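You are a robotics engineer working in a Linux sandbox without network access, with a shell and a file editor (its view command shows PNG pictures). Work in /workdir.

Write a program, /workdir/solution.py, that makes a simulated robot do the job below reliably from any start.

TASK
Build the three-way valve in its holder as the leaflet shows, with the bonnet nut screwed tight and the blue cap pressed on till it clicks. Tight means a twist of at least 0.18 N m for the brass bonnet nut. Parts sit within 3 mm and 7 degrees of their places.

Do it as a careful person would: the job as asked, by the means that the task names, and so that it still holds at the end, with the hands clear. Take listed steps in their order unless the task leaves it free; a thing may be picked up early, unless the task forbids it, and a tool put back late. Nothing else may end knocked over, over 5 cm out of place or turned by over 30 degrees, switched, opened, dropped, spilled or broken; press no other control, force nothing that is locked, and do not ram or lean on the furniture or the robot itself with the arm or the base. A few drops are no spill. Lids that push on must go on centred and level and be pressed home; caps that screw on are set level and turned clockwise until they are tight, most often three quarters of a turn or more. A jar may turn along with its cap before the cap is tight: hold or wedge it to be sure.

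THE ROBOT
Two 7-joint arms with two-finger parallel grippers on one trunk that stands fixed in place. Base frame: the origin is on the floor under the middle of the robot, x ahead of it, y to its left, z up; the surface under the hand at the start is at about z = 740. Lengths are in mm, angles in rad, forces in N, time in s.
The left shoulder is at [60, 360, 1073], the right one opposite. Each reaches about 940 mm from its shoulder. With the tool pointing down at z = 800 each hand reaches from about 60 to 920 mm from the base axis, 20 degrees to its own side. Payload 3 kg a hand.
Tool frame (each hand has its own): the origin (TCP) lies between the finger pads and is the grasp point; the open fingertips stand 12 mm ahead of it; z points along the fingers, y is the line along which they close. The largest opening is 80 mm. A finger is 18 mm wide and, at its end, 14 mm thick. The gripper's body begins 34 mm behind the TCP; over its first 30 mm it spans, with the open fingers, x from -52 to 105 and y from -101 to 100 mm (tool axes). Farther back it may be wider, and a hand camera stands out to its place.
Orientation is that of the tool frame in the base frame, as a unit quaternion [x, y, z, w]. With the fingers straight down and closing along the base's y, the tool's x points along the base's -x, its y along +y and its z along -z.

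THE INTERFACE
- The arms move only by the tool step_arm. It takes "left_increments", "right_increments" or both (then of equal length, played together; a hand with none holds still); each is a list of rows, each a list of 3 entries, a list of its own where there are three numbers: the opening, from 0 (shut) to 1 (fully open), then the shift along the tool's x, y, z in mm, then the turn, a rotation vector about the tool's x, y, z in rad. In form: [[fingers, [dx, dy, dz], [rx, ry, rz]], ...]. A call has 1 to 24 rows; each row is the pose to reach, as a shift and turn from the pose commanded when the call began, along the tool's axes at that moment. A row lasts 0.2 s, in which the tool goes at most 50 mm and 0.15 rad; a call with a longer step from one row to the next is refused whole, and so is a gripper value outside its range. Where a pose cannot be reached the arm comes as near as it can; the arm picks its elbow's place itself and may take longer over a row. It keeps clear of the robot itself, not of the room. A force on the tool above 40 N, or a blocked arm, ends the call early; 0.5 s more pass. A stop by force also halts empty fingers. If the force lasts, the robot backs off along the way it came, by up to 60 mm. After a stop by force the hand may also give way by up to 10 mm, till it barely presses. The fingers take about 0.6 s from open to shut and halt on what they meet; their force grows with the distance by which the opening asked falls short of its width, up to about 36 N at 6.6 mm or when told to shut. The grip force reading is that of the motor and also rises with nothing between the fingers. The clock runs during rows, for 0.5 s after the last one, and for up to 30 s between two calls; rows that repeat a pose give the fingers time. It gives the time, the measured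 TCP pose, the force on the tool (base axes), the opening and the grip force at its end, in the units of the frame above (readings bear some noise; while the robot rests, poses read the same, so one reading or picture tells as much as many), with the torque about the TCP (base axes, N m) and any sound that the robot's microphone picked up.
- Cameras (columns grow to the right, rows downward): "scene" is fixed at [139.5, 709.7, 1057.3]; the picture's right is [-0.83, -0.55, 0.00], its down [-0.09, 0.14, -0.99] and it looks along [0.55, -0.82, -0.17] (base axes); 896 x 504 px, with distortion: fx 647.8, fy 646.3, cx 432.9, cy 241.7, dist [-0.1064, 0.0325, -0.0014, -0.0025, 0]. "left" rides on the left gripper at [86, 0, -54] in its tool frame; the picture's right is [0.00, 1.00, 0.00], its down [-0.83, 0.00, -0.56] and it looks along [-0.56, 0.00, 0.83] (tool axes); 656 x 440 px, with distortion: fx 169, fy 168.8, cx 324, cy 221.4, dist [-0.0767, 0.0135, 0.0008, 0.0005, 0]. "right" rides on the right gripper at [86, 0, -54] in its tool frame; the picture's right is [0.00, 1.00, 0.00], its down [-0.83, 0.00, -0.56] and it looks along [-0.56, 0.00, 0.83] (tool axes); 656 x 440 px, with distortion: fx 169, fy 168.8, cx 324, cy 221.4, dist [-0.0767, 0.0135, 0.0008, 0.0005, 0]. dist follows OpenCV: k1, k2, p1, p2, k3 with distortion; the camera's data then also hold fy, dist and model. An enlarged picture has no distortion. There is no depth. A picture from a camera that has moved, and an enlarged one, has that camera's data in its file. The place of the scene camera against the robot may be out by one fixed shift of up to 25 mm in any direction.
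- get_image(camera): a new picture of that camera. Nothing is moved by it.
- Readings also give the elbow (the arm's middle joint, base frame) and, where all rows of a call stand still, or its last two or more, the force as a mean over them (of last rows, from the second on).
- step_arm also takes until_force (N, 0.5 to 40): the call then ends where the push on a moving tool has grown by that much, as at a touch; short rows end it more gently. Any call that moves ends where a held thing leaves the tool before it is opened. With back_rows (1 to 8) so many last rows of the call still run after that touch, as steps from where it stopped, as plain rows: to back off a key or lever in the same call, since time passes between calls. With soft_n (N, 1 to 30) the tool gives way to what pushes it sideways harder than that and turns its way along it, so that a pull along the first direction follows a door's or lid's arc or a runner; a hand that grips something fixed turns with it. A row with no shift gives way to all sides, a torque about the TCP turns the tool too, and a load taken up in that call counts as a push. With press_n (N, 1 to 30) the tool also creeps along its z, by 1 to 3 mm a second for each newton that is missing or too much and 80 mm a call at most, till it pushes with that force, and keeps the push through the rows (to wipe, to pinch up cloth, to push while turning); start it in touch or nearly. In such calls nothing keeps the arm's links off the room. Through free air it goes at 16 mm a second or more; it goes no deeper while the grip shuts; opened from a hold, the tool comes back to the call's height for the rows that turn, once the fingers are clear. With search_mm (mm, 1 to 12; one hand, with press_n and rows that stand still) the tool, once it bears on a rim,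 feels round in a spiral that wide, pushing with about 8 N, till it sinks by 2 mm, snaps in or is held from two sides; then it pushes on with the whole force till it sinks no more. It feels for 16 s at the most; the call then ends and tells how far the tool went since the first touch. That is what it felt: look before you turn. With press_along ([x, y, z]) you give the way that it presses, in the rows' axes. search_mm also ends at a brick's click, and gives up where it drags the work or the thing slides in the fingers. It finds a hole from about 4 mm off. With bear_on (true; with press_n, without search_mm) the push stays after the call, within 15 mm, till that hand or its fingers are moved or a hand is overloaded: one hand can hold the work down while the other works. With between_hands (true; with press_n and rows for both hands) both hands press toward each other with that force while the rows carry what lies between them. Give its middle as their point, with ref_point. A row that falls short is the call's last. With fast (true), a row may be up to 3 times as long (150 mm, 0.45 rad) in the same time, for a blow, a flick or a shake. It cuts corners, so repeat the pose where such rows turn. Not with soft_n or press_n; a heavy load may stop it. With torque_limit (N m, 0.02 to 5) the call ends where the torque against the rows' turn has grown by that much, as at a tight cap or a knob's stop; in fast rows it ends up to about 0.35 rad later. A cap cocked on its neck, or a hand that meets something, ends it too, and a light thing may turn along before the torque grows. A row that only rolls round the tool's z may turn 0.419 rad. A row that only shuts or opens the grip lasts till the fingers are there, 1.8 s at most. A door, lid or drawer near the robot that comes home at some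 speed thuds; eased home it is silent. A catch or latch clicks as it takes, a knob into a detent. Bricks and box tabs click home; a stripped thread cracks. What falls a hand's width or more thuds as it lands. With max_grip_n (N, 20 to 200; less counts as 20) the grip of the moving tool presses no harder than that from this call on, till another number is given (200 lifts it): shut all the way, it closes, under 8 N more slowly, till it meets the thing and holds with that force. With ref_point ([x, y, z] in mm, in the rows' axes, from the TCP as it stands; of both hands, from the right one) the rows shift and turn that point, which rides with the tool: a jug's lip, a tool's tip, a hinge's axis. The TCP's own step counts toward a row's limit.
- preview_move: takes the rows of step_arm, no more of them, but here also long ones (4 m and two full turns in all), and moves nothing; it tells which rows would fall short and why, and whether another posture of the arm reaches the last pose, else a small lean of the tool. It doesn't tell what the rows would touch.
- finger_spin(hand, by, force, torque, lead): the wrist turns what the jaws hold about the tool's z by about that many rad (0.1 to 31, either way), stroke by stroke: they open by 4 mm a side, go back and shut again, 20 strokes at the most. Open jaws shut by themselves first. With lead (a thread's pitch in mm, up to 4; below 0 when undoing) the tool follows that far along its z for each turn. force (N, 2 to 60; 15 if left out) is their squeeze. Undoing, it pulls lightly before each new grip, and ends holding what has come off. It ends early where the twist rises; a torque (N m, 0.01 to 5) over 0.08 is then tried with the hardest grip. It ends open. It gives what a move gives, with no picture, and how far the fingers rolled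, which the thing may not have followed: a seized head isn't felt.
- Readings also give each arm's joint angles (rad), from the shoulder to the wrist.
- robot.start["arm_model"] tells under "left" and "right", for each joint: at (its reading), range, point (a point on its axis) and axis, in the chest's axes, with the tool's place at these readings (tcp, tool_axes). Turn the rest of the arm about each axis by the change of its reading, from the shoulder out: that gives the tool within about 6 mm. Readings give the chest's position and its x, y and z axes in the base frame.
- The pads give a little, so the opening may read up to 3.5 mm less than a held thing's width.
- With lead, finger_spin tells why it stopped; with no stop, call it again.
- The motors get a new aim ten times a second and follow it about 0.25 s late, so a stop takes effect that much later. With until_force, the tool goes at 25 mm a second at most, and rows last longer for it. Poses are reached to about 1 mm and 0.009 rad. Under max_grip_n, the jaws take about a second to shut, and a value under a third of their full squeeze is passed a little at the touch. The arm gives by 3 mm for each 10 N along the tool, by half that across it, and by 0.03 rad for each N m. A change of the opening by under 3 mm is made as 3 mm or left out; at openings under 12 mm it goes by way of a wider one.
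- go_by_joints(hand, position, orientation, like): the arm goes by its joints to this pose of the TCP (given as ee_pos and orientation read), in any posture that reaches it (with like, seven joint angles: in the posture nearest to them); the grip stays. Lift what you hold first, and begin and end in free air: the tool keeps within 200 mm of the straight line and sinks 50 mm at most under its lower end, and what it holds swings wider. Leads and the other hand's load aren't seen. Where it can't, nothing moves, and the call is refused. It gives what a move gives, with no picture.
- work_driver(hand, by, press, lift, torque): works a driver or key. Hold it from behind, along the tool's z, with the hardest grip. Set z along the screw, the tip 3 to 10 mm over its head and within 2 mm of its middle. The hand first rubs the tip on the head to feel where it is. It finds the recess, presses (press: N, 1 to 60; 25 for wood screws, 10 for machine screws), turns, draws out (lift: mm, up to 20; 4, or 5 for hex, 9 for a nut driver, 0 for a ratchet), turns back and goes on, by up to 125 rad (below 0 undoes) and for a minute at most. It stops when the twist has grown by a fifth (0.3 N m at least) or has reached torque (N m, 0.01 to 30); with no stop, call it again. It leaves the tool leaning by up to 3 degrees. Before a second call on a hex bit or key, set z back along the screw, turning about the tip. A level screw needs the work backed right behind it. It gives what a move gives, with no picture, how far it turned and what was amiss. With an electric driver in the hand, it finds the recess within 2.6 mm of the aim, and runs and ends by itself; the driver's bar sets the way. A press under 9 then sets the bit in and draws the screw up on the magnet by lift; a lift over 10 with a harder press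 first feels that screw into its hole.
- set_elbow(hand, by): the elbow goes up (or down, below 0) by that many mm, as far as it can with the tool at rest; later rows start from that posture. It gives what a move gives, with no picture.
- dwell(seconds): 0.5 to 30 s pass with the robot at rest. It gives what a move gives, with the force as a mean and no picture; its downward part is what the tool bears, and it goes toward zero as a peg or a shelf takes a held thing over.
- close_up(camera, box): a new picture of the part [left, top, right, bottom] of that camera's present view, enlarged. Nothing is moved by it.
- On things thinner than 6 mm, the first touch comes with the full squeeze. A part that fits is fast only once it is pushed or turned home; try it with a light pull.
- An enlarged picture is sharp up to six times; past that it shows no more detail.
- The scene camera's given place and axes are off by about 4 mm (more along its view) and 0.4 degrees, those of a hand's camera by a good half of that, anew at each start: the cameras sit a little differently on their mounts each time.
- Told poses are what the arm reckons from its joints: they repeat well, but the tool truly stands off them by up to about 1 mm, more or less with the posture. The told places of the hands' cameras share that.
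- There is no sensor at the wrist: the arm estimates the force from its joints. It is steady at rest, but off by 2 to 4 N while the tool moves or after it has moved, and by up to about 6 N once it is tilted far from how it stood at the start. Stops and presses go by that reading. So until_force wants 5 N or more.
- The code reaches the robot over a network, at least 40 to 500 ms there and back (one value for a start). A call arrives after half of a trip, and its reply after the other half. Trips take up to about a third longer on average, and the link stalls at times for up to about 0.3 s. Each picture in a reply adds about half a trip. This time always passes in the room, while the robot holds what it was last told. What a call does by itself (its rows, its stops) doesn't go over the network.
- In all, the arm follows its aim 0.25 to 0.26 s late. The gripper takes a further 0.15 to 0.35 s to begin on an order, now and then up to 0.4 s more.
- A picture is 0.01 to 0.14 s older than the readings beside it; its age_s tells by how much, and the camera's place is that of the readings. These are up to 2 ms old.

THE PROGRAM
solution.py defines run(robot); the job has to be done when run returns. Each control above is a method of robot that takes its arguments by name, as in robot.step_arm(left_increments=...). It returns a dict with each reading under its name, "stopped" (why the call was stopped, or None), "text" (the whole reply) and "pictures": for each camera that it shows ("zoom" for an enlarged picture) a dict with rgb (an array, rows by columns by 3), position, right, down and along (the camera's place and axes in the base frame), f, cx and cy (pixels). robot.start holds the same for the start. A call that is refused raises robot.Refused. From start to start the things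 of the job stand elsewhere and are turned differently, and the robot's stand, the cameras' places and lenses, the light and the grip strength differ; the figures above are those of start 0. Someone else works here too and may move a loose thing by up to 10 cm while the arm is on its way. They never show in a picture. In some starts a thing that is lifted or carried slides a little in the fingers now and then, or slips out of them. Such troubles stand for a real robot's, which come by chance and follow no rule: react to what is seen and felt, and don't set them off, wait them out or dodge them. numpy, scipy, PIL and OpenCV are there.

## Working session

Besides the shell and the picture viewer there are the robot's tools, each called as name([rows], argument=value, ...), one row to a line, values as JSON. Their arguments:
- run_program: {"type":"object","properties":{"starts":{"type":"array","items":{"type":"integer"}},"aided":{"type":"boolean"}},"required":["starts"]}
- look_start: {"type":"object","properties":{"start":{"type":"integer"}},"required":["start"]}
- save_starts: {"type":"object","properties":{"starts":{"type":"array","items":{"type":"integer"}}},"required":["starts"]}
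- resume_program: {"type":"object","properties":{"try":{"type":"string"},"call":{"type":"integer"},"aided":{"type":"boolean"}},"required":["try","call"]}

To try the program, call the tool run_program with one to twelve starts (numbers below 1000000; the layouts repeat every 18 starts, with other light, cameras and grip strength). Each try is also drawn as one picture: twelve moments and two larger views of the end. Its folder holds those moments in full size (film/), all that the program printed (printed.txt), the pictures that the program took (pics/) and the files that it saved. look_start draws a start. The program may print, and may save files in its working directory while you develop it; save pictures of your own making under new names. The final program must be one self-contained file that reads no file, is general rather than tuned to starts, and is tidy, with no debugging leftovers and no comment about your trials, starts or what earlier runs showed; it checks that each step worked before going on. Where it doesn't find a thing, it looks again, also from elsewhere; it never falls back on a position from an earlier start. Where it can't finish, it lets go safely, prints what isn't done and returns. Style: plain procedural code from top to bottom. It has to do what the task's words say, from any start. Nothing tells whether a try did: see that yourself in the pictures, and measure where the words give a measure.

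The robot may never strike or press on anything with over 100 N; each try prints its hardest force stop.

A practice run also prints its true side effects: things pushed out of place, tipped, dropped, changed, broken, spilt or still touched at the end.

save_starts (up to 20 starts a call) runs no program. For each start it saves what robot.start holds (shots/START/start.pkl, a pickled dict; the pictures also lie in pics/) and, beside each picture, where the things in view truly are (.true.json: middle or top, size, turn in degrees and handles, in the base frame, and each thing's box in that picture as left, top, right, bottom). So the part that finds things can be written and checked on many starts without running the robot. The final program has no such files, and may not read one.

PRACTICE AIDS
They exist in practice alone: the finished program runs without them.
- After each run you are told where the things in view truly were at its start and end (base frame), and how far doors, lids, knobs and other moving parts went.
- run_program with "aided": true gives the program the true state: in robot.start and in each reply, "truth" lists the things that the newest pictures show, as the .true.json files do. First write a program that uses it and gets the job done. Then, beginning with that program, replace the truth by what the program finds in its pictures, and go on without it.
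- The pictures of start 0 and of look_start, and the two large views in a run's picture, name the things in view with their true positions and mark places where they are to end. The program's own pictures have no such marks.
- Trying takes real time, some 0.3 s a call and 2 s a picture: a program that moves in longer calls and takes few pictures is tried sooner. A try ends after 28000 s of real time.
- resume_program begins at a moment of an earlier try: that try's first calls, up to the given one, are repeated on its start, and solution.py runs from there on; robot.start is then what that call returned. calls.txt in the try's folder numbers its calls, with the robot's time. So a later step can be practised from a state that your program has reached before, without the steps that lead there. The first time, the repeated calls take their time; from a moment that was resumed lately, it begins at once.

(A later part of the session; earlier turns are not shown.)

```bash
cd /workdir && cat src/40_robot.py src/50_plan.py
```

```text
# ---------------------------------------------------------------- moving

class Trouble(Exception):
    """Something that keeps the job from going on."""


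def tool_pose(position, yaw, tilt=0.0):
    """The hand pointing down; at yaw 0 its camera is toward the robot, and a tilt above 0 lowers the camera."""
    return pose_of(position, turn([0, 0, yaw]) @ DOWN @ turn([0, -tilt, 0]))


def tool_yaw(pose):
    return np.arctan2(-pose[0, 1], pose[1, 1])


def other(hand):
    return "right" if hand == "left" else "left"


def shoulder(hand):
    return np.array([60.0, 360.0 * SIDE[hand], 1073.0])


def bearing(hand, pose):
    x, y, _ = carry(pose, [0, 0, -100]) - shoulder(hand)
    return np.arctan2(y, x)


def wrist_turn(hand, pose):
    """How far the last joint stands from the middle of its range."""
    return wrap(tool_yaw(pose) - bearing(hand, pose) + SIDE[hand] * np.pi / 4)


def wrist(hand, pose):
    """Where the wrist is, from the shoulder."""
    flange = carry(pose, [0, 0, -207]) - shoulder(hand)
    return flange - 88 * unit(flange - (flange @ pose[:3, 2]) * pose[:3, 2])


def stretch(hand, pose):
    return np.linalg.norm(wrist(hand, pose))


def wrist_bend(hand, pose):
    """By how much the tool points more steeply down than the forearm."""
    x, y, z = wrist(hand, pose)
    length = min(stretch(hand, pose), UPPER_ARM + FOREARM - 1)
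    forearm = np.arccos((FOREARM ** 2 + length ** 2 - UPPER_ARM ** 2) / (2 * FOREARM * length)) + 0.21
    return np.arctan2(-pose[2, 2], pose[:2, 2] @ unit(np.array([x, y]))) - forearm - np.arctan2(-z, np.hypot(x, y))


def reachable(hand, pose):
    """Whether an arm gets to a pose without turning its wrist over or coming near the other, parked one."""
    twist = abs(wrist_turn(hand, pose))
    apart = np.linalg.norm((carry(pose, [0, 0, -100]) - PARKING[other(hand)])[:2])
    return (230 < stretch(hand, pose) < REACH and apart > 300
            and twist < 2.55 and wrist_bend(hand, pose) > 0.3 * max(twist, 1) - 0.55)


def measured(rig, hand):
    reading = rig["reading"]
    return pose_of(reading[hand + "_ee_pos"], Rotation.from_quat(reading[hand + "_orientation"]).as_matrix())


def width(rig, hand):
    return rig["reading"][hand + "_width"]


def drift(rig, hand):
    """How far the upper arm is rolled out of the posture in which the elbow stands upright."""
    return abs(rig["reading"][hand + "_joint angles"][2])


def play(rig, hand, poses, **options):
    """Leads a hand through the poses, a row for each. Returns why it was stopped, or None."""
    for first in range(0, len(poses), 24):
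        back = np.linalg.inv(rig["aim"][hand])
        steps = [back @ pose for pose in poses[first:first + 24]]
        rows = [[rig["opening"][hand] / 80, step[:3, 3].tolist(),
                 Rotation.from_matrix(step[:3, :3]).as_rotvec().tolist()] for step in steps]
        reading = rig["reading"] = rig["robot"].step_arm(**{hand + "_increments": rows}, **options)
        rig["aim"][hand] = rig["aim"][hand] @ steps[-1]
        rig["heard"] += str(reading.get("heard", ""))
        if DEBUG: log_move(rig, hand, options)
        stopped = reading["stopped"] or ("out of reach" if "out of reach" in reading["text"] else None)
        if stopped or "press_n" in options:
            rig["aim"][hand] = shifted(measured(rig, hand), rig["offset"][hand])
        if "was blocked" in reading["text"] or "leant on" in reading["text"]:
            rig["bumps"] += 1
            rig["reading"] = rig["robot"].set_elbow(hand=hand, by=200)
            raise Trouble(f"the {hand} arm has met something")
        if rig["held"][hand] and (width(rig, hand) < 2 or "left the tool" in reading["text"]):
            name, rig["held"][hand] = rig["held"][hand][0], None
            raise Trouble(f"the {name} has slipped out of the hand")
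        if stopped:
            return stopped
    return None


def path(hand, start, end, step):
    """Poses along a straight line, turning the way round that the wrist allows."""
    swing = wrist_turn(hand, end) + bearing(hand, end) - wrist_turn(hand, start) - bearing(hand, start)
    rest = Rotation.from_matrix(turn([0, 0, -swing]) @ end[:3, :3] @ start[:3, :3].T).as_rotvec()
    shift = end[:3, 3] - start[:3, 3]
    count = int(max(np.linalg.norm(shift) / step, (abs(swing) + np.linalg.norm(rest)) / 0.14)) + 1
    return [pose_of(start[:3, 3] + k * shift, turn([0, 0, k * swing]) @ turn(k * rest) @ start[:3, :3])
            for k in np.arange(1, count + 1) / count]


def route(rig, hand, stations, step):
    poses = [rig["aim"][hand]]
    for station in stations:
        poses += path(hand, poses[-1], station, step) if not np.allclose(station, poses[-1]) else []
    return poses[1:] or poses


def move(rig, hand, *stations, step=35.0, settle=3):
    """Moves a hand through free air by way of these poses."""
    poses = route(rig, hand, stations, step)
    stopped = play(rig, hand, poses + poses[-1:] * settle)
    if stopped:
        raise Trouble(f"the {hand} arm was stopped on its way ({stopped})")


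def feel(rig, hand, *stations, force, step=2.0):
    """Moves a hand slowly by way of these poses till it touches something. Tells whether it did."""
    return play(rig, hand, route(rig, hand, stations, step), until_force=force) is not None


def raise_elbow(rig, hand):
    """Keeps the forearm of a tilted hand off the table."""
    if rig["aim"][hand][2, 2] > -0.95:
        rig["reading"] = rig["robot"].set_elbow(hand=hand, by=120)
        if DEBUG: print('  elbow', rig['reading'][hand + '_joint angles'], (measured(rig, hand) - rig['aim'][hand])[:3, 3].round(1), extra(rig['reading']))


def at_height(pose, z):
    return shifted(pose, [0, 0, z - pose[2, 3]])


def set_opening(rig, hand, opening, **options):
    rig["opening"][hand] = float(opening)
    play(rig, hand, [rig["aim"][hand]] * 3, **options)


# ---------------------------------------------------------------- looking

def camera_mount():
    c, s = np.cos(CAMERA_PITCH), np.sin(CAMERA_PITCH)
    return pose_of(CAMERA_PLACE, np.array([[0, 1, 0], [-c, 0, -s], [-s, 0, c]]).T)


def finger_model(opening):
    """The fingers in the tool frame, a little larger than they are."""
    return [block((-x, x), sorted(side * (opening / 2 + np.array(y))), z) for side in (-1, 1)
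            for x, y, z in ((9.3, (-0.2, 15), (-8, 12.3)), (11, (3, 28), (-40, -8)))]


def picture(rig, hand, box):
    """An enlarged picture as a view. It also tells where the hand is more finely than the readings do."""
    shot = rig["robot"].close_up(camera=hand, box=[float(edge) for edge in box])["pictures"]["zoom"]
    axes = Rotation.from_matrix(np.stack([shot["right"], shot["down"], shot["along"]], 1)).as_matrix()
    tool = rig["aim"][hand] = pose_of(shot["position"], axes) @ np.linalg.inv(camera_mount())
    rig["offset"][hand] = (tool - measured(rig, hand))[:3, 3]
    view = {"pose": tool @ rig["mount"][hand], "f": shot["f"], "centre": np.array([shot["cx"], shot["cy"]]),
            "image": cv2.GaussianBlur(shot["rgb"].astype(np.float32), (0, 0), 0.7), "fields": {},
            "tool": tool, "width": width(rig, hand), "covers": [placed(finger_model(width(rig, hand)), tool)]}
    if DEBUG: log_view(rig, hand, view, shot)
    return view


def look_at(rig, hand, point, radius):
    """A view that takes in a ball about a point."""
    local = carry(np.linalg.inv(rig["aim"][hand] @ rig["mount"][hand]), point)
    ball = local + radius * unit(grid(1, 1, 1, 1) + 1e-9)
    flat = ball[:, :2] / np.maximum(ball[:, 2:], 20)
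    square = np.minimum((flat ** 2).sum(1, keepdims=True), 4)
    pixels = LENS_F * flat * (1 + LENS_BEND[0] * square + LENS_BEND[1] * square ** 2) + LENS_CENTRE
    size = PICTURE * np.clip((np.ptp(pixels, axis=0) / PICTURE).max(), 1 / 6, 0.6)
    corner = np.clip((pixels.min(0) + pixels.max(0) - size) / 2, 0, PICTURE - size)
    return picture(rig, hand, [*corner, *(corner + size)])


def finger_edges(view, pose):
    lines = np.concatenate([(FINGER_LINES + [0, view["width"] / 2, 0]) * [1, side, 1] for side in (-1, 1)])
    points, tangents = along_lines(lines, 0.6)
    shown = in_picture(view, project(view, carry(pose, points)), 3)
    return points[shown], tangents[shown]


def calibrate(rig, hand):
    """Finds how a hand's camera sits on its mount from the pictures of its fingers."""
    views = []
    for opening, columns in ((8, [324]), (80, [235, 413])):
        set_opening(rig, hand, opening)
        set_opening(rig, hand, opening)
        views += [dict(picture(rig, hand, [u - 55, 252, u + 55, 326]), pose=camera_mount()) for u in columns]
    shifts = grid(0.8, 10, 6, 12)
    scores = scan_edges(views, finger_edges, np.eye(4), shifts, 0.5)
    fits = []
    for _ in range(4):
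        best = shifts[scores.argmax()]
        scores[np.linalg.norm(shifts - best, axis=1) < 2.5] = -1
        fits.append(fit_edges(views, finger_edges, pose_of(best), np.array([9, 9, 9, 0.003, 0.003, 0.003]),
                              [8, 6, 4, 3, 2, 2]))
    fingers, share = max(fits, key=lambda fit: fit[1])
    if DEBUG: print('calib', hand, fingers[:3, 3].round(1), round(share, 2))
    rig["mount"][hand] = np.linalg.inv(fingers) @ camera_mount()
    return share > 0.6
# ---------------------------------------------------------------- keeping track of the table

def heights_of(name, pose):
    """The map of a thing's heights over the table."""
    heights = np.zeros(MAP_X.shape)
    near = cells_near(pose[:3, 3], 95)
    levels = np.arange(1, top_of(name, pose) - TABLE + 3, 2.0)
    points = np.stack(np.broadcast_arrays(MAP_X[near, None], MAP_Y[near, None], TABLE + levels), -1)
    filled = inside(placed([part for part in MODELS[name] if not part["hole"]], pose), points, -1.0)
    heights[near] = (filled * (levels + 1)).max(1)
    return heights


def top_of(name, pose):
    return carry(pose, OUTLINES[name])[:, 2].max()


def note(rig, name, pose):
    """Remembers where a thing is; None for one that is in the hand or lost."""
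    rig["poses"].pop(name, None)
    rig["heights"].pop(name, None)
    if pose is not None:
        rig["poses"][name], rig["heights"][name] = pose, heights_of(name, pose)


def obstacles(rig, but=None):
    return np.max([rig["furniture"]] + [heights for name, heights in rig["heights"].items() if name != but], 0)


# ---------------------------------------------------------------- planning

def hand_points(opening):
    """Points on the underside of the fingers, the gripper's body and its camera, in the tool frame."""
    boxes = [((-9, 9), side * (opening / 2 + np.array(y)), (z, z)) for side in (-1, 1)
             for y, z in (((0, 15), 12), ((0, 28), -10))]
    boxes += [((-21, 21), (-102, 102), (-34, -34)), ((-50, 50), (-35, 35), (-40, -40)),
              ((-26, -26), (-102, 102), (-95, -60)), ((26, 26), (-102, 102), (-95, -60)),
              ((52, 96), (-24, 24), (-50, -50)), ((112, 112), (-24, 24), (-75, -66))]
    ranges = [[np.linspace(low, high, int(abs(high - low) / 4) + 1) for low, high in box] for box in boxes]
    return np.vstack([np.stack(np.meshgrid(*axes), -1).reshape(-1, 3) for axes in ranges])


def loaded_points(rig, hand):
    """The points of a hand as it is now, and of what it holds."""
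    points = hand_points(max(rig["opening"][hand], width(rig, hand)))
    if rig["held"][hand] is None:
        return points
    name, held = rig["held"][hand]
    return np.vstack([points, carry(held, OUTLINES[name])])


def with_wrist(hand, pose, points):
    """A hand's points at a pose, and points under the wrist, which comes low when the hand is tilted."""
    discs = ((carry(pose, [0, 0, -170]), 50, 45), (shoulder(hand) + wrist(hand, pose), 90, 62))
    return np.vstack([carry(pose, points)] + [centre + grid(6, r, r) - [0, 0, drop] for centre, r, drop in discs])


def margins(heights):
    """The obstacles grown by more and more, each with the margin that this gives."""
    return [(margin, ndimage.maximum_filter(heights, 2 * int(margin / CELL) + 1)) for margin in (2, 6, 12, 20)]


def clearance(grown, points):
    """By about how many mm these points keep off the obstacles."""
    cells, kept = cells_under(points), 0
    for margin, heights in grown:
        below = heights[cells]
        if (points[:, 2] - TABLE < below + np.where(below > 0, 3 + margin / 4, 0.3)).any():
            break
        kept = margin
    return kept


def within_reach(hand, pose):
    inward = -unit(wrist(hand, pose) * [1, 1, 0])
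    return shifted(pose, 1.1 * max(stretch(hand, pose) - REACH, 0) * inward)


def travel(rig, hand, target):
    """Goes to a pose through free air, over whatever is in the way. A load is carried low."""
    start = rig["aim"][hand]
    poses = [within_reach(hand, pose) for pose in [start] + path(hand, start, target, 25)]
    along = np.linspace(0, np.linalg.norm((target - start)[:2, 3]), len(poses))
    loaded = rig["held"][hand] is not None
    least = 28 if loaded or along[-1] < 130 else 100
    floor = TABLE + np.maximum(ndimage.maximum_filter(obstacles(rig), 17) + 12, least)
    points = loaded_points(rig, hand)
    heights = np.array([pose[2, 3] for pose in poses])
    needed = heights + [(floor[cells_under(spots)] - spots[:, 2]).max()
                        for spots in (with_wrist(hand, pose, points) for pose in poses)]
    if loaded:
        heights[1:-1] = heights.min()
    heights = (np.maximum(heights, needed) - 1.5 * np.abs(along - along[:, None])).max(1)
    move(rig, hand, *map(at_height, poses, heights), target)


def go_high(rig, hand, position):
    """Takes a hand to a place high over the table and stands its elbow upright, from where it drifts in working."""
    travel(rig, hand, tool_pose(position, 0))
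    if drift(rig, hand) > 0.2:
        if DEBUG: print('  posture', hand, position, rig['reading'][hand + '_joint angles'])
        swing = -SIDE[hand] * bearing(hand, rig["aim"][hand])
        like = [swing, (position[0] - 560) / 300, 0, rig["reading"][hand + "_joint angles"][3], 0, 1, swing]
        rig["reading"] = rig["robot"].go_by_joints(hand=hand, position=[float(value) for value in position],
                                                   orientation=[0, 1, 0, 0], like=[float(angle) for angle in like])
        rig["aim"][hand] = shifted(measured(rig, hand), rig["offset"][hand])
        if DEBUG: print('       ->', rig['reading'][hand + '_joint angles'])


def step_back(rig, hand):
    go_high(rig, hand, (640, 300 * SIDE[hand], 1000))


def park(rig, hand):
    if rig["aim"][hand][2, 3] < 980:
        step_back(rig, hand)
    if np.linalg.norm(rig["aim"][hand][:3, 3] - PARKING[hand]) > 20:
        go_high(rig, hand, PARKING[hand])
    return True


def take_turn(rig, hand):
    """Gets the other arm out of the way, and this one into a good posture."""
    park(rig, other(hand))
    if drift(rig, hand) > 0.6:
        step_back(rig, hand)


def free_pose(rig, hand, poses):
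    """The first of these poses that a hand reaches with room to spare, or None."""
    grown, points = margins(obstacles(rig)), loaded_points(rig, hand)
    return next((pose for pose in poses
                 if reachable(hand, pose) and clearance(grown, with_wrist(hand, pose, points)) >= 12), None)


def grasp_poses(name, pose):
    """Ways to grip a part as it rests: the tool's pose, the part's pose in the hand, its width there and a skew.

    A bar that is gripped askew turns square to the jaws as they close.
    """
    grips = [(point, heading_of(pose[:, axis]) + angle, size, skew) for point, axis, size in BARS[name]
             for angle in (0, np.pi) for skew in SKEWS if abs(pose[2, axis]) < 0.8 and pose[2, 2] < 0.8]
    if abs(pose[2, 2]) >= 0.8:
        height, turns = GRIPS[name]
        grips += [((0, 0, height), heading_of(pose[:, 0]) + np.radians(angle), size, 0) for angle, size in turns]
    ground = max(carry(pose, OUTLINES[name])[:, 2].min(), TABLE)
    for tilt in TILTS:
        lowest = ground + 12 * np.cos(tilt) + 9 * abs(np.sin(tilt)) + 0.9
        for point, yaw, size, skew in grips:
            grasps = [drawn_back(tool_pose(carry(pose, point), angle, tilt), 8) for angle in (yaw, yaw + skew)]
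            square, grasp = [at_height(grasp, max(grasp[2, 3], lowest)) for grasp in grasps]
            yield grasp, np.linalg.inv(square) @ pose, size, skew


def drawn_back(pose, by=30):
    return pose @ pose_of([0, 0, -by])


def fouls(name, pose, grasp, opening):
    """Whether the open hand would meet a part on its way to a grasp."""
    points = np.vstack([carry(drawn_back(grasp, by), hand_points(opening)) for by in range(0, 31, 6)])
    return inside(placed(MODELS[name], pose), points, -2.0).any()


def choose_grip(rig, name, drawback):
    """The best way to grip a part, or None. drawback(grip) tells how badly a grip serves later on."""
    pose, options = rig["poses"][name], []
    for grasp, held, size, skew in grasp_poses(name, pose):
        for hand in HANDS:
            if reachable(hand, grasp) and reachable(hand, drawn_back(grasp)):
                grip = {"hand": hand, "grasp": grasp, "held": held, "size": size}
                strain = abs(wrap(tool_yaw(grasp) - bearing(hand, grasp))) + max(stretch(hand, grasp) - 660, 0) / 15
                options.append((drawback(grip) + strain + 14 * abs(skew), grip, (size + 18 * abs(np.sin(skew))) / np.cos(skew)))
    grown = margins(obstacles(rig, name))
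    best, best_cost = None, np.inf
    for base, grip, span in sorted(options, key=lambda option: option[0]):
        for spare in (22, 11) if base + 3 < best_cost else ():
            opening = min(span + spare, 80)
            room = clearance(grown, with_wrist(grip["hand"], grip["grasp"], hand_points(opening)))
            cost = base + 60 / max(room, 1) + (22 - spare) / 4
            if room and cost < best_cost and not fouls(name, pose, grip["grasp"], opening):
                best, best_cost = dict(grip, opening=opening), cost
    return best


def resting_ways(name, held):
    """Tool poses that have a held part on the ground at the origin, each after a cost: the least for upright."""
    tools = np.array([tool_pose((0, 0, 0), 0, tilt) for tilt in RESTING_TILTS])
    feet, hands = ((tools[:, 2, :3] @ points.T).min(1) for points in (carry(held, OUTLINES[name]), hand_points(20)))
    ways = []
    for tool, foot, gap in zip(tools, feet, np.maximum(feet - hands, 0)):
        lean = np.degrees(lean_of(tool @ held))
        cost = lean + (5 if name == "stem" else 1.3) * abs(wrap(lean, 90)) + gap + 100 * max(gap - 10, 0)
        ways.append((cost, shifted(tool, -middle(name, tool @ held) * [1, 1, 0] - [0, 0, foot - gap])))
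    return sorted(ways, key=lambda way: way[0])


def resting_goals(rig, hand):
    """Tool poses that leave a held part at rest on a free spot; those first that leave it most nearly upright."""
    name, held = rig["held"][hand]
    now, heights = rig["aim"][hand], obstacles(rig)
    room = np.minimum(ndimage.distance_transform_edt((heights == 0) & rig["table"]) * CELL - LOOKS[name][1],
                      0.5 * ndimage.distance_transform_edt(heights < 40) * CELL)[::10, ::10].ravel()
    spots = MAP_CELLS[::10, ::10, :2].reshape(-1, 2)
    outward = spots - shoulder(hand)[:2]
    for _, tool in resting_ways(name, held):
        rising = (tool @ held)[2, 2]
        distance, leeway = (580, 180) if rising > 0.7 else (470, 70)
        off = np.abs(np.linalg.norm(outward, axis=1) - distance) - leeway
        cost = np.linalg.norm(spots - now[:2, 3], axis=1) + 12 * np.maximum(65 - room, 0) + 20 * np.maximum(off, 0)
        for spot in [spot for spot in np.argsort(cost)[:300] if room[spot] > 25]:
            if abs(rising) < 0.7:
                yaws = [heading_of(outward[spot]) - heading_of((tool @ held)[:, 2])]
            else:
                yaws = tool_yaw(now) + np.radians([0, 30, -30, 60, -60, 120, -120, 180])
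            for yaw in yaws:
                yield upright(*spots[spot], TABLE, yaw) @ tool
```

```bash
cd /workdir && cat src/60_look.py
```

```text
# ---------------------------------------------------------------- measuring

def survey(rig, offset):
    """Looks over the whole table with both hands and notes where the things on it are."""
    views = []
    for hand in sorted(HANDS, key=lambda hand: -np.linalg.norm(rig["aim"][hand][:3, 3] - PARKING[hand])):
        take_turn(rig, hand)
        for x, z in ((750, 1030), (480, 1000)):
            go_high(rig, hand, (x - abs(offset), (210 + offset) * SIDE[hand], z))
            views += [picture(rig, hand, box) for box in SURVEY_BOXES]
    rig["bare"] |= bare_table(views)
    rig["furniture"] = furniture_heights(rig["bare"])
    rig["table"] = open_table(rig["bare"], rig["furniture"])
    for name in ["stand"] + loose_parts(rig):
        note(rig, name, None)
    sort_out(rig, views)


def sort_out(rig, views):
    """Notes the things that these views show and that aren't known yet, the clear matches first."""
    fits = {}
    for least in (GOOD_MATCH, FAIR_MATCH):
        for name in [name for name in LOOKS if name not in rig["poses"]]:
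            free = (obstacles(rig) == rig["furniture"]) & (rig["mistaken"].get(name, 0) < 2)
            fits[name] = fits[name] if name in fits else search(views, name, free & rig["table"])
            note(rig, name, next((pose for pose, quality in fits[name]
                                  if quality > least and free[cells_under(middle(name, pose))]), None))
            if DEBUG: rig.setdefault('q', {})[name] = next((q for p, q in fits[name] if p is rig['poses'].get(name)), max([0] + [q for p, q in fits[name]]))
            if DEBUG and (least < .6 or name in rig['poses'] and lean_of(rig['poses'][name]) > .3): print('survey', name, brief(rig['poses'][name]) if name in rig['poses'] else None, round(rig['q'][name], 2))


def two_views(rig, hand, hover, point, radius):
    """Views of a point from beside a pose and from that pose, where the hand stays."""
    heading = turn([0, 0, tool_yaw(hover)])
    asides = [shifted(hover, heading @ [x, y, 10]) for x, y in ((75, 0), (40, 60), (40, -60), (0, 70), (0, -70))]
    if rig["held"][hand]:
        asides.sort(key=lambda pose: np.linalg.norm((pose - rig["aim"][hand])[:3, 3]))
    aside = free_pose(rig, hand, asides + [shifted(hover, heading @ shift) for shift in ([-70, 0, 0], [0, 0, 70])])
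    views = []
    for pose in [hover] if aside is None else [aside, hover]:
        travel(rig, hand, pose)
        views.append(look_at(rig, hand, point, radius))
    return views


def views_round(rig):
    """Views of the holder from over its four corners."""
    holder, views = rig["poses"]["holder"], []
    hand = "left" if holder[1, 3] > 0 else "right"
    take_turn(rig, hand)
    rig["opening"][hand] = 80.0
    for x, y in ((-60, -45), (60, -45), (60, 45), (-60, 45)):
        eye = carry(holder, [x, y, 215])
        inward = heading_of(holder[:3, 3] - eye)
        poses = [tool_pose(eye, inward + angle) @ pose_of(-np.array(CAMERA_PLACE)) for angle in (0, 0.6, -0.6, 1.1, -1.1)]
        stand = free_pose(rig, hand, poses)
        if stand is not None:
            travel(rig, hand, stand)
            views.append(look_at(rig, hand, carry(holder, [0, 0, 25]), 95))
    return views


def cover(views, rig, but):
    """Tells the views what may hide things in them."""
    for name, pose in rig["poses"].items():
        if name not in but and any(np.linalg.norm((pose - rig["poses"][seen])[:2, 3]) < 120 for seen in but):
            for view in views:
                view["covers"].append(placed(MODELS[name], pose))


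def examine(views, name, pose):
    """The pose of a part that was last seen at about this one, and the quality of the match."""
    point, radius = np.append(middle(name, pose)[:2], TABLE), LOOKS[name][1]
    fits = []
    for tumble in sorted(UPRIGHT + TUMBLES[name], key=lambda tumble: abs(np.radians(tumble[1]) - lean_of(pose))):
        poses = rest_poses(name, tumble, point)
        groups = [poses[k:k + 9] for k in range(0, 36, 9)] if name == "body" else [poses]
        fits += [match_resting(views, name, group, 5 + radius / 2, 0.6 + radius / 40) for group in groups]
        if name in KEYED and max(quality for _, quality in fits) > 0.77:
            break
    if DEBUG: print('  rests', sorted([(round(float(q), 2), round(np.degrees(lean_of(p)))) for p, q in fits])[::-1][:4])
    return max(fits, key=lambda fit: fit[1] + 0.015 * fit[0][2, 2])


def bore_signs(view, pose):
    """For each side of the stem's plug that faces a view: how much less it mirrors the table where a bore would be."""
    eye = carry(np.linalg.inv(pose), view["pose"][:3, 3])
    found = {}
    for side in range(4):
        if abs(wrap(np.arctan2(eye[1], eye[0]) - side * np.pi / 2)) < np.radians(56):
            levels = []
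            for heights in ((6.5, 7.8, 9.2, 10.5), (15, 16, 17, 18)):
                points = [[9.6 * np.cos(a), 9.6 * np.sin(a), z] for z in heights
                          for a in side * np.pi / 2 + np.array([-0.25, -0.12, 0, 0.12, 0.25])]
                levels.append(sample(tones(view), project(view, carry(pose, points)))[:, 0].mean())
            found[side] = float(levels[1] - levels[0])
    return found


def turn_stem_right(rig, hand):
    """Walks round the standing stem till its one blank side is known, and notes the pose accordingly."""
    pose, signs = rig["poses"]["stem"], {}
    yaws = yaw_of(pose) + np.pi / 4 + np.arange(4) * np.pi / 2
    first = np.abs(wrap(yaws - bearing(hand, pose_of(pose[:3, 3])))).argmin()
    for yaw in yaws[(first + np.array([0, 2, 1, 3])) % 4]:
        stands = [tool_pose(carry(upright(*pose[:3, 3], yaw), [-back, 0, z]), yaw) for z in (105, 150) for back in (45, 15, -15)]
        stand = free_pose(rig, hand, stands)
        if stand is not None:
            travel(rig, hand, stand)
            view = look_at(rig, hand, carry(pose, [0, 0, 30]), 40)
            seen, _ = refine([view], MODELS["stem"], pose, [1, 1, 0.1, 0, 0, 0], 1.5)
            for side, sign in bore_signs(view, seen).items():
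                signs.setdefault(side, []).append(sign)
        means = {side: np.mean(values) for side, values in signs.items()}
        if DEBUG: print('  bores', {k: np.round(v, 2).tolist() for k, v in signs.items()})
        blank = [side for side in range(4) if means.get(side, 0) < 0.1]
        if len(blank) == 1:
            break
    else:
        if len(means) < 4:
            raise Trouble("the stem's bores can't be seen")
        blank = [min(means, key=means.get)]
    note(rig, "stem", pose @ upright(0, 0, 0, (blank[0] - 1) * np.pi / 2))


def measure_held(rig, hand, name, held):
    """A part's pose in the hand, which it may have slid from."""
    view = look_at(rig, hand, middle(name, rig["aim"][hand] @ held), 1.2 * max(LOOKS[name][1], HEIGHTS[name] / 2) + 12)
    view = dict(view, pose=rig["mount"][hand], covers=[finger_model(view["width"])])
    spin = 0.1 * bool(LOOKS[name][0])
    same, same_share = refine([view], MODELS[name], held, [1, 1, 0.15, 0.004, 0.004, spin], 1.5)
    tipped = [pose_of(axes=turn([0, angle, 0])) @ held for angle in np.radians(np.arange(-24, 25, 4))]
    start = best_match([view], MODELS[name], tipped, grid(0.7, 9, 0, 9), 0.5)
    slid, slid_share = refine([view], MODELS[name], start, [3, 0.5, 3, 0.01, 0.1, spin], 1.5)
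    if DEBUG: print('  held', name, held[:3, 3].round(1), 'same', same[:3, 3].round(1), round(same_share, 2), 'slid', slid[:3, 3].round(1), np.degrees(Rotation.from_matrix(slid[:3, :3] @ held[:3, :3].T).as_rotvec()).round(1), round(slid_share, 2))
    return (slid, slid_share) if slid_share > same_share + 0.1 else (same, same_share)


def built_model(rig):
    """The holder and all that is in it, in the holder's frame."""
    back = np.linalg.inv(rig["poses"]["holder"])
    return sum((placed(MODELS[name], back @ rig["poses"][name]) for name in rig["built"]), MODELS["holder"])


def measure_valve(rig, views):
    """Notes where these views have the holder and what is in it."""
    old = rig["poses"]["holder"]
    model = built_model(rig)
    start = best_match(views, model, [old], grid(0.8, 4, 4), 0.8)
    new, share = refine(views, model, start, [9, 9, 0.5, 0.001, 0.001, 0.03], 1.8, upright(*start[:2, 3], TABLE, yaw_of(old)))
    if DEBUG: print('  valve', brief(new), round(share, 2))
    if share < 0.3:
        raise Trouble("the holder isn't seen as it should be")
    for name in ["holder"] + rig["built"]:
        note(rig, name, new @ np.linalg.inv(old) @ rig["poses"][name])


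def measure_built(rig, views, name):
    """Notes where a part that is in the holder stands within its play."""
    views = [dict(view, covers=list(view["covers"])) for view in views]
    cover(views, rig, [name])
    lean = 0.008 * (name == "stem")
    pose, share = refine(views, MODELS[name], rig["poses"][name], [0.5, 0.5, 0.2, lean, lean, 0.06], 1.5)
    if DEBUG: print('  built', name, brief(np.linalg.inv(rig['poses']['holder']) @ pose), round(share, 2))
    if share > 0.25:
        note(rig, name, pose)


def seat_of(rig, name):
    """Where a part belongs."""
    holder = rig["poses"]["holder"]
    x, y, _ = carry(rig["poses"][(["holder"] + rig["built"][:2])[-1]], [0, 0, 55])
    return upright(x, y, holder[2, 3] + SEATS[name], yaw_of(holder))


def find_on_valve(rig, views, name, expected):
    """Where on the valve's axis a part is, or None. Less proof is asked where it is expected."""
    seat = seat_of(rig, name)
    note(rig, name, seat)
    views = [dict(view, covers=list(view["covers"])) for view in views]
    cover(views, rig, [name])
    note(rig, name, None)
    proof = {"packing": 0.65, "gland": 0.6, "cap": 0.6}.get(name, 0.5)
    turns = np.radians(np.arange(-30, 31, 10) if name in ("nut", "handle") else [0])
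    fits = []
    for rise in np.arange(0, 126 - SEATS[name] if name not in ("body", "stem") else 36, 6.0):
        poses = [seat @ upright(0, 0, rise, angle) for angle in turns]
        start = best_match(views, MODELS[name], poses, grid(0.7, 1.5, 1.5, 3), 0.6)
        fits.append(refine(views, MODELS[name], start, [0.6, 0.6, 2, 0.02, 0.02, 0.1 * bool(LOOKS[name][0])], 1.5))
        if fits[0][1] > proof + 0.05:
            break
    pose, share = max(fits, key=lambda fit: fit[1])
    if DEBUG: print('  on valve', name, brief(np.linalg.inv(seat) @ pose), [round(f[1], 2) for f in fits])
    return pose if share > proof - 0.15 * expected else None
```

```bash
cd /workdir && cat src/70_task.py; cat dev/debug.py dev/mk.sh dev/x_land.py
```

```text
# ---------------------------------------------------------------- handling parts

def loose_parts(rig):
    return [name for name in ORDER if name not in rig["built"]]


def on_valve(rig, name):
    """Whether a part was last seen upright on the valve's axis."""
    pose = rig["poses"].get(name)
    return pose is not None and lean_of(pose) < 0.2 and np.linalg.norm((pose - seat_of(rig, name))[:2, 3]) < 6


def find(rig, name):
    """Looks for a thing whose place isn't known, on the table and on the valve, from new places each time."""
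    for offset in (0, -60, 70):
        if name not in rig["poses"]:
            survey(rig, offset)
        if name not in rig["poses"] and name == loose_parts(rig)[0]:
            look_at_valve(rig, name, expected=False)
    if name not in rig["poses"]:
        raise Trouble(f"the {name} isn't found")
    return True


def setting_poses(rig, name, held, near):
    """The tool poses that hold a part in its seat, those first that are turned least from the pose near."""
    seat = seat_of(rig, name)
    if name in KEYED:
        turns = [0, np.pi] if name == "handle" else [0]
    else:
        headings = [0, np.pi] if name == "cap" else np.radians(np.arange(0, 360, 30))
        turns = np.array(headings) - tool_yaw(np.linalg.inv(held))
    poses = [seat @ upright(0, 0, 0, angle) @ np.linalg.inv(held) for angle in turns]
    return sorted(poses, key=lambda pose: abs(wrap(tool_yaw(pose) - tool_yaw(near))))


def serves(rig, name, grip):
    """Whether a part that is taken in this grip can go straight to its seat."""
    held = grip["held"]
    if held[2, 2] > -0.998 or lean_of(rig["poses"][name]) > 0.3 or name == "handle" and abs(held[1, 0]) > 0.7:
        return False
    return any(reachable(grip["hand"], goal) for goal in setting_poses(rig, name, held, grip["grasp"]))


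def plan(rig, name, like=None):
    """The grip for a part: one that takes it to its seat if there is one, else one for setting it down better.

    With like, only grips close to that one count.
    """
    def drawback(grip):
        grasp, held = grip["grasp"], grip["held"]
        if like and (grip["hand"] != like["hand"] or angle_between(grasp, like["grasp"]) > 0.25):
            return np.inf
        if lean_of(rig["poses"][name]) > 0.3:
            return 0.5 * resting_ways(name, held)[0][0]
        awkward = 8 * abs(held[1, 0]) * (name == "handle") + 4 * np.arccos(min(-grasp[2, 2], 1)) + 2 * (held[0, 2] > 0.1)
        return awkward + 40 * (not serves(rig, name, grip))

    return choose_grip(rig, name, drawback)


def approach(rig, name):
    """Brings a hand over a part and measures the part from there. Returns the grip for taking it."""
    for _ in range(5):
        pose, grip = rig["poses"][name], plan(rig, name)
        if grip is None:
            break
        hand, grasp, direct = grip["hand"], grip["grasp"], serves(rig, name, grip)
        take_turn(rig, hand)
        rig["opening"][hand] = 80.0
        if DEBUG: rig['tag'] = (name, 'table')
        hover = at_height(drawn_back(grasp), max(grasp[2, 3] + 45, top_of(name, pose) + 35))
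        views = two_views(rig, hand, hover, middle(name, pose), max(LOOKS[name][1], HEIGHTS[name] / 2) + 30)
        seen, quality = examine(views, name, pose)
        if DEBUG: print('t%.0f' % rig['reading']['t'], name, hand, 'direct' if direct else 'FETCH', 'tilt %.0f' % np.degrees(np.arccos(min(1, -grasp[2, 2]))), 'yaw %.0f' % np.degrees(tool_yaw(grasp)), 'table', brief(seen), round(quality, 2))
        doubted = np.any(rig["mistaken"].get(name, 0) * cells_near(middle(name, pose), 5))
        if quality < (FAIR_MATCH if doubted else GOOD_MATCH):
            break
        if name == "stem" and rig["stem known"]:
            seen = seen @ upright(0, 0, 0, np.pi / 2 * np.round(wrap(yaw_of(pose) - yaw_of(seen)) / (np.pi / 2)))
        note(rig, name, seen)
        if name == "stem" and direct and lean_of(seen) < 0.1 and not rig["stem known"]:
            if DEBUG: rig['tag'] = (name, 'bores')
            turn_stem_right(rig, hand)
            rig["stem known"] = True
            continue
        grip = plan(rig, name, grip)
        if grip and serves(rig, name, grip) == direct and abs(lean_of(seen) - lean_of(pose)) < 0.4:
            return grip
    rig["mistaken"][name] = rig["mistaken"].get(name, 0) + cells_near(middle(name, rig["poses"][name]), 25)
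    note(rig, name, None)
    raise Trouble(f"the {name} can't be seen or got at where it was thought to be")


def take(rig, name, grip):
    """Grips a part from above."""
    pose, hand, grasp = rig["poses"][name], grip["hand"], grip["grasp"]
    rig["opening"][hand] = grip["opening"]
    move(rig, hand, at_height(drawn_back(grasp), rig["aim"][hand][2, 3]), settle=4)
    raise_elbow(rig, hand)
    note(rig, name, None)
    if feel(rig, hand, drawn_back(grasp), grasp, force=7, step=4) and rig["aim"][hand][2, 3] > grasp[2, 3] + 2:
        raise Trouble(f"the fingers met something on their way to the {name}")
    set_opening(rig, hand, 0)
    if not 0.8 * grip["size"] - 1 < width(rig, hand) < 1.12 * grip["size"] + 1:
        if DEBUG: print('  WIDTH', name, width(rig, hand), grip['size'])
        set_opening(rig, hand, grip["opening"])
        raise Trouble(f"the fingers didn't close on the {name}")
    if DEBUG: rig['tag'] = (name, 'gripped'); rig['lifted'] = rig['reading']['t'], rig['aim'][hand][:3, 3].copy()
    held = np.linalg.inv(look_at(rig, hand, middle(name, pose), 45)["tool"]) @ grasp @ grip["held"]
    held[1, 3] = grip["held"][1, 3]
    rig["held"][hand] = name, held
    rig["mistaken"].pop(name, None)


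def still_held(rig, hand):
    """Measures the part in a hand anew."""
    name, held = rig["held"][hand]
    if DEBUG: rig['tag'] = (name, 'held')
    held, _ = measure_held(rig, hand, name, held)
    rig["held"][hand] = name, held
    return held


def lift(rig, hand, by):
    move(rig, hand, shifted(rig["aim"][hand], [0, 0, by]), step=15, settle=0)


def let_go(rig, hand):
    """Opens the fingers a little and draws the hand up."""
    rig["held"][hand] = None
    set_opening(rig, hand, min(width(rig, hand) + 12, 80))
    lift(rig, hand, 55)


def resting_place(rig, hand):
    """The tool pose for putting down the part that a hand holds."""
    grown, points = margins(obstacles(rig)), hand_points(width(rig, hand) + 12)
    for goal in resting_goals(rig, hand):
        if reachable(hand, goal) and clearance(grown, with_wrist(hand, shifted(goal, [0, 0, 1]), points)) >= 12:
            return goal
    raise Trouble(f"there is no room to put the {rig['held'][hand][0]} down")


def settled(name, pose):
    """How a part will come to rest that is let go at a pose."""
    tumble = min(UPRIGHT + TUMBLES[name], key=lambda tumble: abs(np.radians(tumble[1]) - lean_of(pose)))
    rests = rest_poses(name, tumble, np.append(middle(name, pose)[:2], TABLE))
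    return min(rests, key=lambda rest: angle_between(rest, pose) - 9 * rest[:3, 2] @ pose[:3, 2])


def put_down(rig, hand):
    """Sets the part that a hand holds on a free spot of the table, as nearly upright as the wrist allows."""
    name, held = rig["held"][hand][0], still_held(rig, hand)
    goal = resting_place(rig, hand)
    if DEBUG: print('  put down', name, 'tool', goal[:3, 3].round(), 'yaw %.0f' % np.degrees(tool_yaw(goal)), 'tilt %.0f' % np.degrees(np.arccos(min(1, -goal[2, 2]))), 'part', brief(goal @ held))
    travel(rig, hand, shifted(goal, [0, 0, 28]))
    raise_elbow(rig, hand)
    feel(rig, hand, shifted(goal, [0, 0, -8]), force=5)
    pose = settled(name, rig["aim"][hand] @ held)
    let_go(rig, hand)
    note(rig, name, pose)
    rig["stem known"] = False


def set_anew(rig, name, grip):
    take(rig, name, grip)
    lift(rig, grip["hand"], 28)
    put_down(rig, grip["hand"])


def bring_in_reach(rig, name):
    """Sets a part down anew till it stands so that a hand can take it to its seat. Returns that hand's grip."""
    for _ in range(7):
        grip = approach(rig, name)
        if serves(rig, name, grip):
            return grip
        set_anew(rig, name, grip)
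    raise Trouble(f"the {name} can't be taken so that it reaches its seat")


# ---------------------------------------------------------------- building

def valve_top(rig):
    return TABLE + max([45] + [SEATS[name] + HEIGHTS[name] for name in rig["built"]])


def carry_to_valve(rig, hand, name):
    """Brings the held part over its seat. Returns the tool pose that would have it in the seat."""
    goals = [goal for goal in setting_poses(rig, name, rig["held"][hand][1], rig["aim"][hand]) if reachable(hand, goal)]
    if not goals:
        raise Trouble(f"the {name} sits so in the hand that it can't reach its seat")
    rise = valve_top(rig) + 24 - seat_of(rig, name)[2, 3]
    if DEBUG: rig['tag'] = (name, 'valve')
    views = two_views(rig, hand, shifted(goals[0], [0, 0, rise]), rig["poses"]["holder"][:3, 3] + [0, 0, 55], 80)
    for view in views:
        view["covers"].append(placed(MODELS[name], view["tool"] @ rig["held"][hand][1]))
    measure_valve(rig, views)
    if name != "body":
        measure_built(rig, views, "body" if name == "stem" else "stem")
    return setting_poses(rig, name, still_held(rig, hand), goals[0])[0]


def rocking(rig, pose, angle):
    """Poses that turn to both sides about the valve's axis, resting there, and come back."""
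    axis = pose_of(seat_of(rig, "handle")[:3, 3])
    shares = [0.5, 1, 1, 1, 0.5, 0, -0.5, -1, -1, -1, -0.5, 0, 0, 0]
    return [axis @ upright(0, 0, 0, share * angle) @ np.linalg.inv(axis) @ pose for share in shares]


def lower(rig, hand, name, goal):
    """Lowers the held part onto its seat. Tells by how much it stays short of where the hand can take it."""
    end = goal[2, 3] + {"packing": 8, "nut": 5.5, "cap": 1.2}.get(name, 0)
    feel(rig, hand, at_height(goal, end - 6), force=9)
    if DEBUG: print('  lowered', name, 'short %.1f' % (rig["aim"][hand][2, 3] - end), 'off', (rig['aim'][hand] - goal)[:2, 3].round(1))
    if rig["aim"][hand][2, 3] - end > 2.5:
        play(rig, hand, [rig["aim"][hand]] * 4, press_n=9, search_mm=3)
        if DEBUG: print('  searched', name, 'short %.1f' % (rig["aim"][hand][2, 3] - end), 'off', (rig['aim'][hand] - goal)[:2, 3].round(1))
    if rig["aim"][hand][2, 3] - end > 2.5 and name == "handle":
        play(rig, hand, rocking(rig, rig["aim"][hand], 0.28), press_n=7)
        if DEBUG: print('  rocked', name, 'short %.1f' % (rig["aim"][hand][2, 3] - end), 'off', (rig['aim'][hand] - goal)[:2, 3].round(1))
    return rig["aim"][hand][2, 3] - end


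def screw_nut(rig, hand):
    """Turns the nut down till it has withstood the twist twice running."""
    rig["held"][hand] = None
    stops, place = 0, carry(seat_of(rig, "nut"), [0, 0, GRIPS["nut"][0] + 9.5])
    for _ in range(5):
        reading = rig["reading"] = rig["robot"].finger_spin(hand=hand, by=12, force=20, torque=NUT_TWIST, lead=1.5)
        rig["aim"][hand] = shifted(measured(rig, hand), rig["offset"][hand])
        if DEBUG: print('  spin', reading[hand + '_ee_pos'], reading[hand + '_width'], extra(reading))
        stops = stops + 1 if "rose to the torque" in reading["text"] else 0
        set_opening(rig, hand, 48)
        if stops == 2 or feel(rig, hand, pose_of(place, rig["aim"][hand][:3, :3]), force=12):
            break
    return stops == 2


def make_fast(rig, hand, name, goal):
    """Tightens the nut, squares the stem by the handle or clicks the cap on, and lets go of the part."""
    if name == "nut":
        rig["tight"] = screw_nut(rig, hand)
    if name == "handle":
        play(rig, hand, rocking(rig, pose_of(rig["aim"][hand][:3, 3], goal[:3, :3]), HANDLE_PLAY))
    if name == "cap" and "snap" not in rig["heard"]:
        feel(rig, hand, shifted(goal, [0, 0, -10]), force=18, step=1.2)
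    let_go(rig, hand)


def set_in(rig, name):
    """Takes a part from the table to its seat."""
    grip = bring_in_reach(rig, name)
    hand = grip["hand"]
    take(rig, name, grip)
    lift(rig, hand, 28)
    for _ in range(3):
        goal = carry_to_valve(rig, hand, name)
        entry = shifted(goal, [0, 0, valve_top(rig) - seat_of(rig, name)[2, 3]])
        move(rig, hand, shifted(entry, [0, 0, 6]), step=8, settle=0)
        short = lower(rig, hand, name, goal)
        if short < 3 or name not in ("body", "stem") and rig["aim"][hand][2, 3] < entry[2, 3] - 5:
            return make_fast(rig, hand, name, goal)
        lift(rig, hand, entry[2, 3] + 24 - rig["aim"][hand][2, 3])
    raise Trouble(f"the {name} doesn't go into its seat")


def valve_stand(rig, name, height):
    """The nearest hand and a pose for it on the valve's axis, with the fingers across the run."""
    seat = seat_of(rig, name)
    poses = [tool_pose([*seat[:2, 3], height], yaw_of(seat) + angle) for angle in (0, np.pi)]
    stands = [(np.linalg.norm((aim - pose)[:3, 3]) + 50 * angle_between(aim, pose), hand, pose)
              for hand, aim in rig["aim"].items() for pose in poses if reachable(hand, pose)]
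    if not stands:
        raise Trouble("no hand reaches the valve")
    return min(stands, key=lambda stand: stand[0])[1:]


def press_home(rig, name):
    """Presses on the cap with the shut fingertips, or on the packing with them astride the stem."""
    hand, pressing = valve_stand(rig, name, top_of(name, rig["poses"][name]) + 12)
    take_turn(rig, hand)
    rig["opening"][hand] = 0.0 if name == "cap" else 12.0
    over = at_height(pressing, max(valve_top(rig), pressing[2, 3]) + 30)
    travel(rig, hand, over)
    feel(rig, hand, shifted(pressing, [0, 0, -16]), force=26 if name == "cap" else 10)
    move(rig, hand, over, step=15, settle=0)


def reseat(rig, name):
    """Grips a part that is on the valve but not home, and works it into its seat."""
    pose = rig["poses"][name]
    grip = choose_grip(rig, name, lambda grip: 0 if serves(rig, name, grip) else np.inf)
    if grip is None:
        raise Trouble(f"no hand can get at the {name} on the valve")
    hand, grasp = grip["hand"], grip["grasp"]
    take_turn(rig, hand)
    travel(rig, hand, at_height(grasp, max(valve_top(rig), grasp[2, 3]) + 35))
    take(rig, name, grip)
    goal = setting_poses(rig, name, rig["held"][hand][1], grasp)[0]
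    if name in KEYED:
        square = turn([0, 0, wrap(yaw_of(rig["poses"]["holder"]) - yaw_of(pose), LOOKS[name][0])])
        goal[:3, :3] = square @ grasp[:3, :3]
    else:
        goal[:3, :3] = grasp[:3, :3]
    lower(rig, hand, name, goal)
    make_fast(rig, hand, name, goal)


def look_at_valve(rig, name, expected=True):
    """Notes where a part is on the valve, if it is there."""
    holder = rig["poses"]["holder"]
    top = max(valve_top(rig), TABLE + SEATS[name] + HEIGHTS[name]) + 32
    hand = min(HANDS, key=lambda hand: np.linalg.norm((rig["aim"][hand] - holder)[:2, 3]))
    take_turn(rig, hand)
    rig["opening"][hand] = 80.0
    if DEBUG: rig['tag'] = (name, 'after')
    stand = free_pose(rig, hand, [tool_pose([*holder[:2, 3], top + rise], yaw)
                                  for rise in (0, 40) for yaw in (tool_yaw(rig["aim"][hand]), 0)])
    if stand is None:
        raise Trouble("there is no room to look at the valve")
    views = two_views(rig, hand, stand, holder[:3, 3] + [0, 0, 62], 72)
    measure_valve(rig, views)
    note(rig, name, find_on_valve(rig, views, name, expected))


def is_home(rig, name):
    if not on_valve(rig, name):
        return False
    pose, holder = rig["poses"][name], rig["poses"]["holder"]
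    turned = abs(wrap(yaw_of(pose) - yaw_of(holder), np.pi)) if name in KEYED else 0
    fast = {"nut": rig["tight"], "cap": "snap" in rig["heard"]}.get(name, True)
    return abs(pose[2, 3] - seat_of(rig, name)[2, 3]) < 2.5 and turned < np.radians(4) and fast


def install(rig, name):
    """Does the next step toward having a part in its seat. Tells whether it sits there."""
    find(rig, name)
    if is_home(rig, name):
        return True
    if not on_valve(rig, name):
        set_in(rig, name)
    elif name in ("packing", "cap"):
        press_home(rig, name)
    else:
        reseat(rig, name)
    look_at_valve(rig, name)
    return is_home(rig, name)


def fetch(rig, name):
    """Brings a part nearer if it stands out of easy reach, while the valve isn't yet in the arm's way."""
    find(rig, name)
    grip = plan(rig, name)
    if grip and not serves(rig, name, grip):
        set_anew(rig, name, approach(rig, name))
    return True


def free_hands(rig):
    """Puts down what a hand still holds after a mishap."""
    for hand in HANDS:
        if rig["held"][hand]:
            put_down(rig, hand)


def persist(rig, step, subject, attempts):
    """Repeats a step for a thing or a hand till it tells of success."""
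    for _ in range(attempts):
        try:
            free_hands(rig)
            if step(rig, subject):
                return True
        except (Trouble, rig["robot"].Refused) as trouble:
            print(f"Mishap: {trouble}.")
            rig["stem known"] = False
        if rig["bumps"] > 2:
            break
    return False


def get_ready(rig, hand):
    """Calibrates a hand's camera, over other backgrounds if need be."""
    for y in (210, 280, 150):
        go_high(rig, hand, (480, y * SIDE[hand], 1000))
        if calibrate(rig, hand):
            return True
    return False


def build(rig):
    """Does the job. Returns what kept it from being finished, or None."""
    for hand in HANDS:
        if not persist(rig, get_ready, hand, 2):
            return f"the {hand} camera could not be calibrated"
    if not persist(rig, find, "holder", 2):
        return "the holder was not found"
    for name in ORDER[1:]:
        persist(rig, fetch, name, 3)
    for name in ORDER:
        if not persist(rig, install, name, 9):
            return f"the {name} could not be put in"
        note(rig, name, at_height(rig["poses"][name], seat_of(rig, name)[2, 3]))
        rig["built"].append(name)
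    return None


def run(robot):
    rig = {"robot": robot, "reading": robot.start, "heard": "", "poses": {}, "heights": {}, "built": [],
           "bare": np.zeros(MAP_X.shape, bool), "furniture": np.zeros(MAP_X.shape), "mistaken": {},
           "stem known": False, "tight": False, "bumps": 0}
    rig["aim"] = {hand: measured(rig, hand) for hand in HANDS}
    for key, value in (("mount", camera_mount()), ("offset", np.zeros(3)), ("opening", 80.0), ("held", None)):
        rig[key] = dict.fromkeys(HANDS, value)
    if DEBUG: RIG.append(rig)
    failure = build(rig)
    for hand in HANDS:
        persist(rig, park, hand, 3)
    print(f"Not done: {failure}. Still to go in: {', '.join(loose_parts(rig))}." if failure else "The valve is built.")
import pickle, time
DEBUG = True
LOG = []
np.set_printoptions(precision=2, suppress=True, linewidth=200)
def extra(r):
    return [l[:90] for l in r['text'].split('\n') if not l.startswith(('left_', 'right_', 'chest', 't:', 'left joints', 'right joints'))]
def log_move(rig, hand, options):
    r = rig["reading"]
    if abs(r[hand + '_joint angles'][4]) > 1.0 or abs(r[hand + '_joint angles'][2]) > 0.8: print('  J5', hand, r[hand + '_joint angles'], r[hand + '_ee_pos'])
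    if 'left the tool' in r['text'] or rig['held'][hand] and r[hand + '_width'] < 2: print('  SLIP', rig['held'][hand], 'after %.1f s' % (r['t'] - rig['lifted'][0]), 'moved', (np.array(r[hand + '_ee_pos']) - rig['lifted'][1]).round()) if 0 else print('  SLIP', rig['held'][hand] and rig['held'][hand][0], 'after %.1f s' % (r['t'] - rig['lifted'][0]), 'moved', (np.array(r[hand + '_ee_pos']) - rig['lifted'][1]).round())
    if extra(r) or 'press_n' in options:
        print('  t%.0f' % r['t'], hand[0], options or '', r[hand + '_ee_pos'], 'F', r[hand + '_ft_force'], 'w', r[hand + '_width'], [l.replace('the force on the tool changed by as much as was asked', 'touch').split(';')[0] for l in extra(r)])
def log_view(rig, hand, view, shot):
    view['id'] = len(LOG)
    LOG.append(dict(hand=hand, rgb=shot['rgb'], f=view['f'], centre=view['centre'], pose=view['pose'], tool=view['tool'], width=view['width'], t=rig['reading']['t'], tag=rig.get('tag'), poses=dict(rig['poses'])))
def dump(rig):
    pickle.dump(dict(views=LOG, rig={k: v for k, v in rig.items() if k in ('mount', 'poses', 'aim', 'opening', 'built', 'furniture', 'table')}), open('log.pkl', 'wb'))
def brief(P):
    return '%s yaw %.1f lean %.1f' % (P[:3, 3].round(1), np.degrees(yaw_of(P)), np.degrees(lean_of(P)))
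RIG = []
plain_run = run
def run(robot):
    try:
        plain_run(robot)
    finally:
        dump(RIG[0])
        print('=' + ' ' * 2600 + '=')
#!/bin/bash
# usage: mk.sh extra.py  -> dev build
cd /workdir; (for f in src/[1-8]*.py dev/debug.py "$@"; do cat $f; echo; echo; done) > solution.py; python3 -m py_compile solution.py
RNG = np.random.default_rng()
NAMES = {"green-marked valve body": "body", "steel valve stem": "stem", "white packing ring": "packing", "black steel gland": "gland", "yellow dust ring": "dust", "red wing handle": "handle", "brass bonnet nut": "nut", "blue stem cap": "cap"}
def truth_now(rig):
    truth = {}
    for cam in ('scene', 'left', 'right'):
        T = rig['robot'].get_image(camera=cam)['truth']
        for t in T['things'] if isinstance(T, dict) else T:
            if t['name'] in NAMES: truth[NAMES[t['name']]] = t
    return truth
def toss(rig, name):
    for k in range(3):
        find(rig, name)
        grip = bring_in_reach(rig, name); hand = grip['hand']
        take(rig, name, grip); lift(rig, hand, 28)
        goal = [g for g in setting_poses(rig, name, rig["held"][hand][1], rig["aim"][hand]) if reachable(hand, g)][0]
        r, a = RNG.uniform(12, 75), RNG.uniform(0, 6.3)
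        d = np.array([r * np.cos(a), r * np.sin(a), valve_top(rig) + 28 - seat_of(rig, name)[2, 3]])
        travel(rig, hand, within_reach(hand, shifted(goal, d)))
        rig["held"][hand] = None
        set_opening(rig, hand, width(rig, hand) + 10)
        rig['stem known'] = False
        lift(rig, hand, 30)
        rig['tag'] = (name, 'landed', len(LOG))
        first = len(LOG)
        views_round(rig)
        t = truth_now(rig).get(name)
        H = rig['poses']['holder']
        for l in LOG[first:]: l['truth'] = t; l['built'] = list(rig['built'])
        if t is None:
            print('NOTE', name, 'unseen'); return True
        c = np.array(t['centre'])
        print('NOTE', name, 'from', (H[:3, :3].T @ d).round(), 'lands', carry(np.linalg.inv(H), c).round(), 'tilt', t['tilt'], 'foot', t['foot_top_z'][0] - 740, 'views', first, len(LOG))
        if t['tilt'] > 3 or t['foot_top_z'][0] > 741: 
            if name not in ('body', 'stem'): note(rig, name, upright(c[0], c[1], t['foot_top_z'][0]))
            return True
        note(rig, name, upright(c[0], c[1], 740, np.radians(t['yaw'])) @ upright(0, 12 * (name == 'body'), 0))
    return True
def build(rig):
    for hand in HANDS: persist(rig, get_ready, hand, 2)
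    persist(rig, find, "holder", 2)
    for name in ORDER[1:]: persist(rig, fetch, name, 2)
    n = [2, 2, 2, 5, 5, 0, 1][int(abs(rig['poses']['cap'][0, 3] * 1000)) % 7]
    for name in ORDER[:n]:
        if not persist(rig, install, name, 3): return 'install'
        note(rig, name, at_height(rig["poses"][name], seat_of(rig, name)[2, 3])); rig["built"].append(name)
    print('NOTE built', n)
    for name in ORDER[n:] if n > 1 else ORDER[n:n + 1]:
        persist(rig, toss, name, 1)
```

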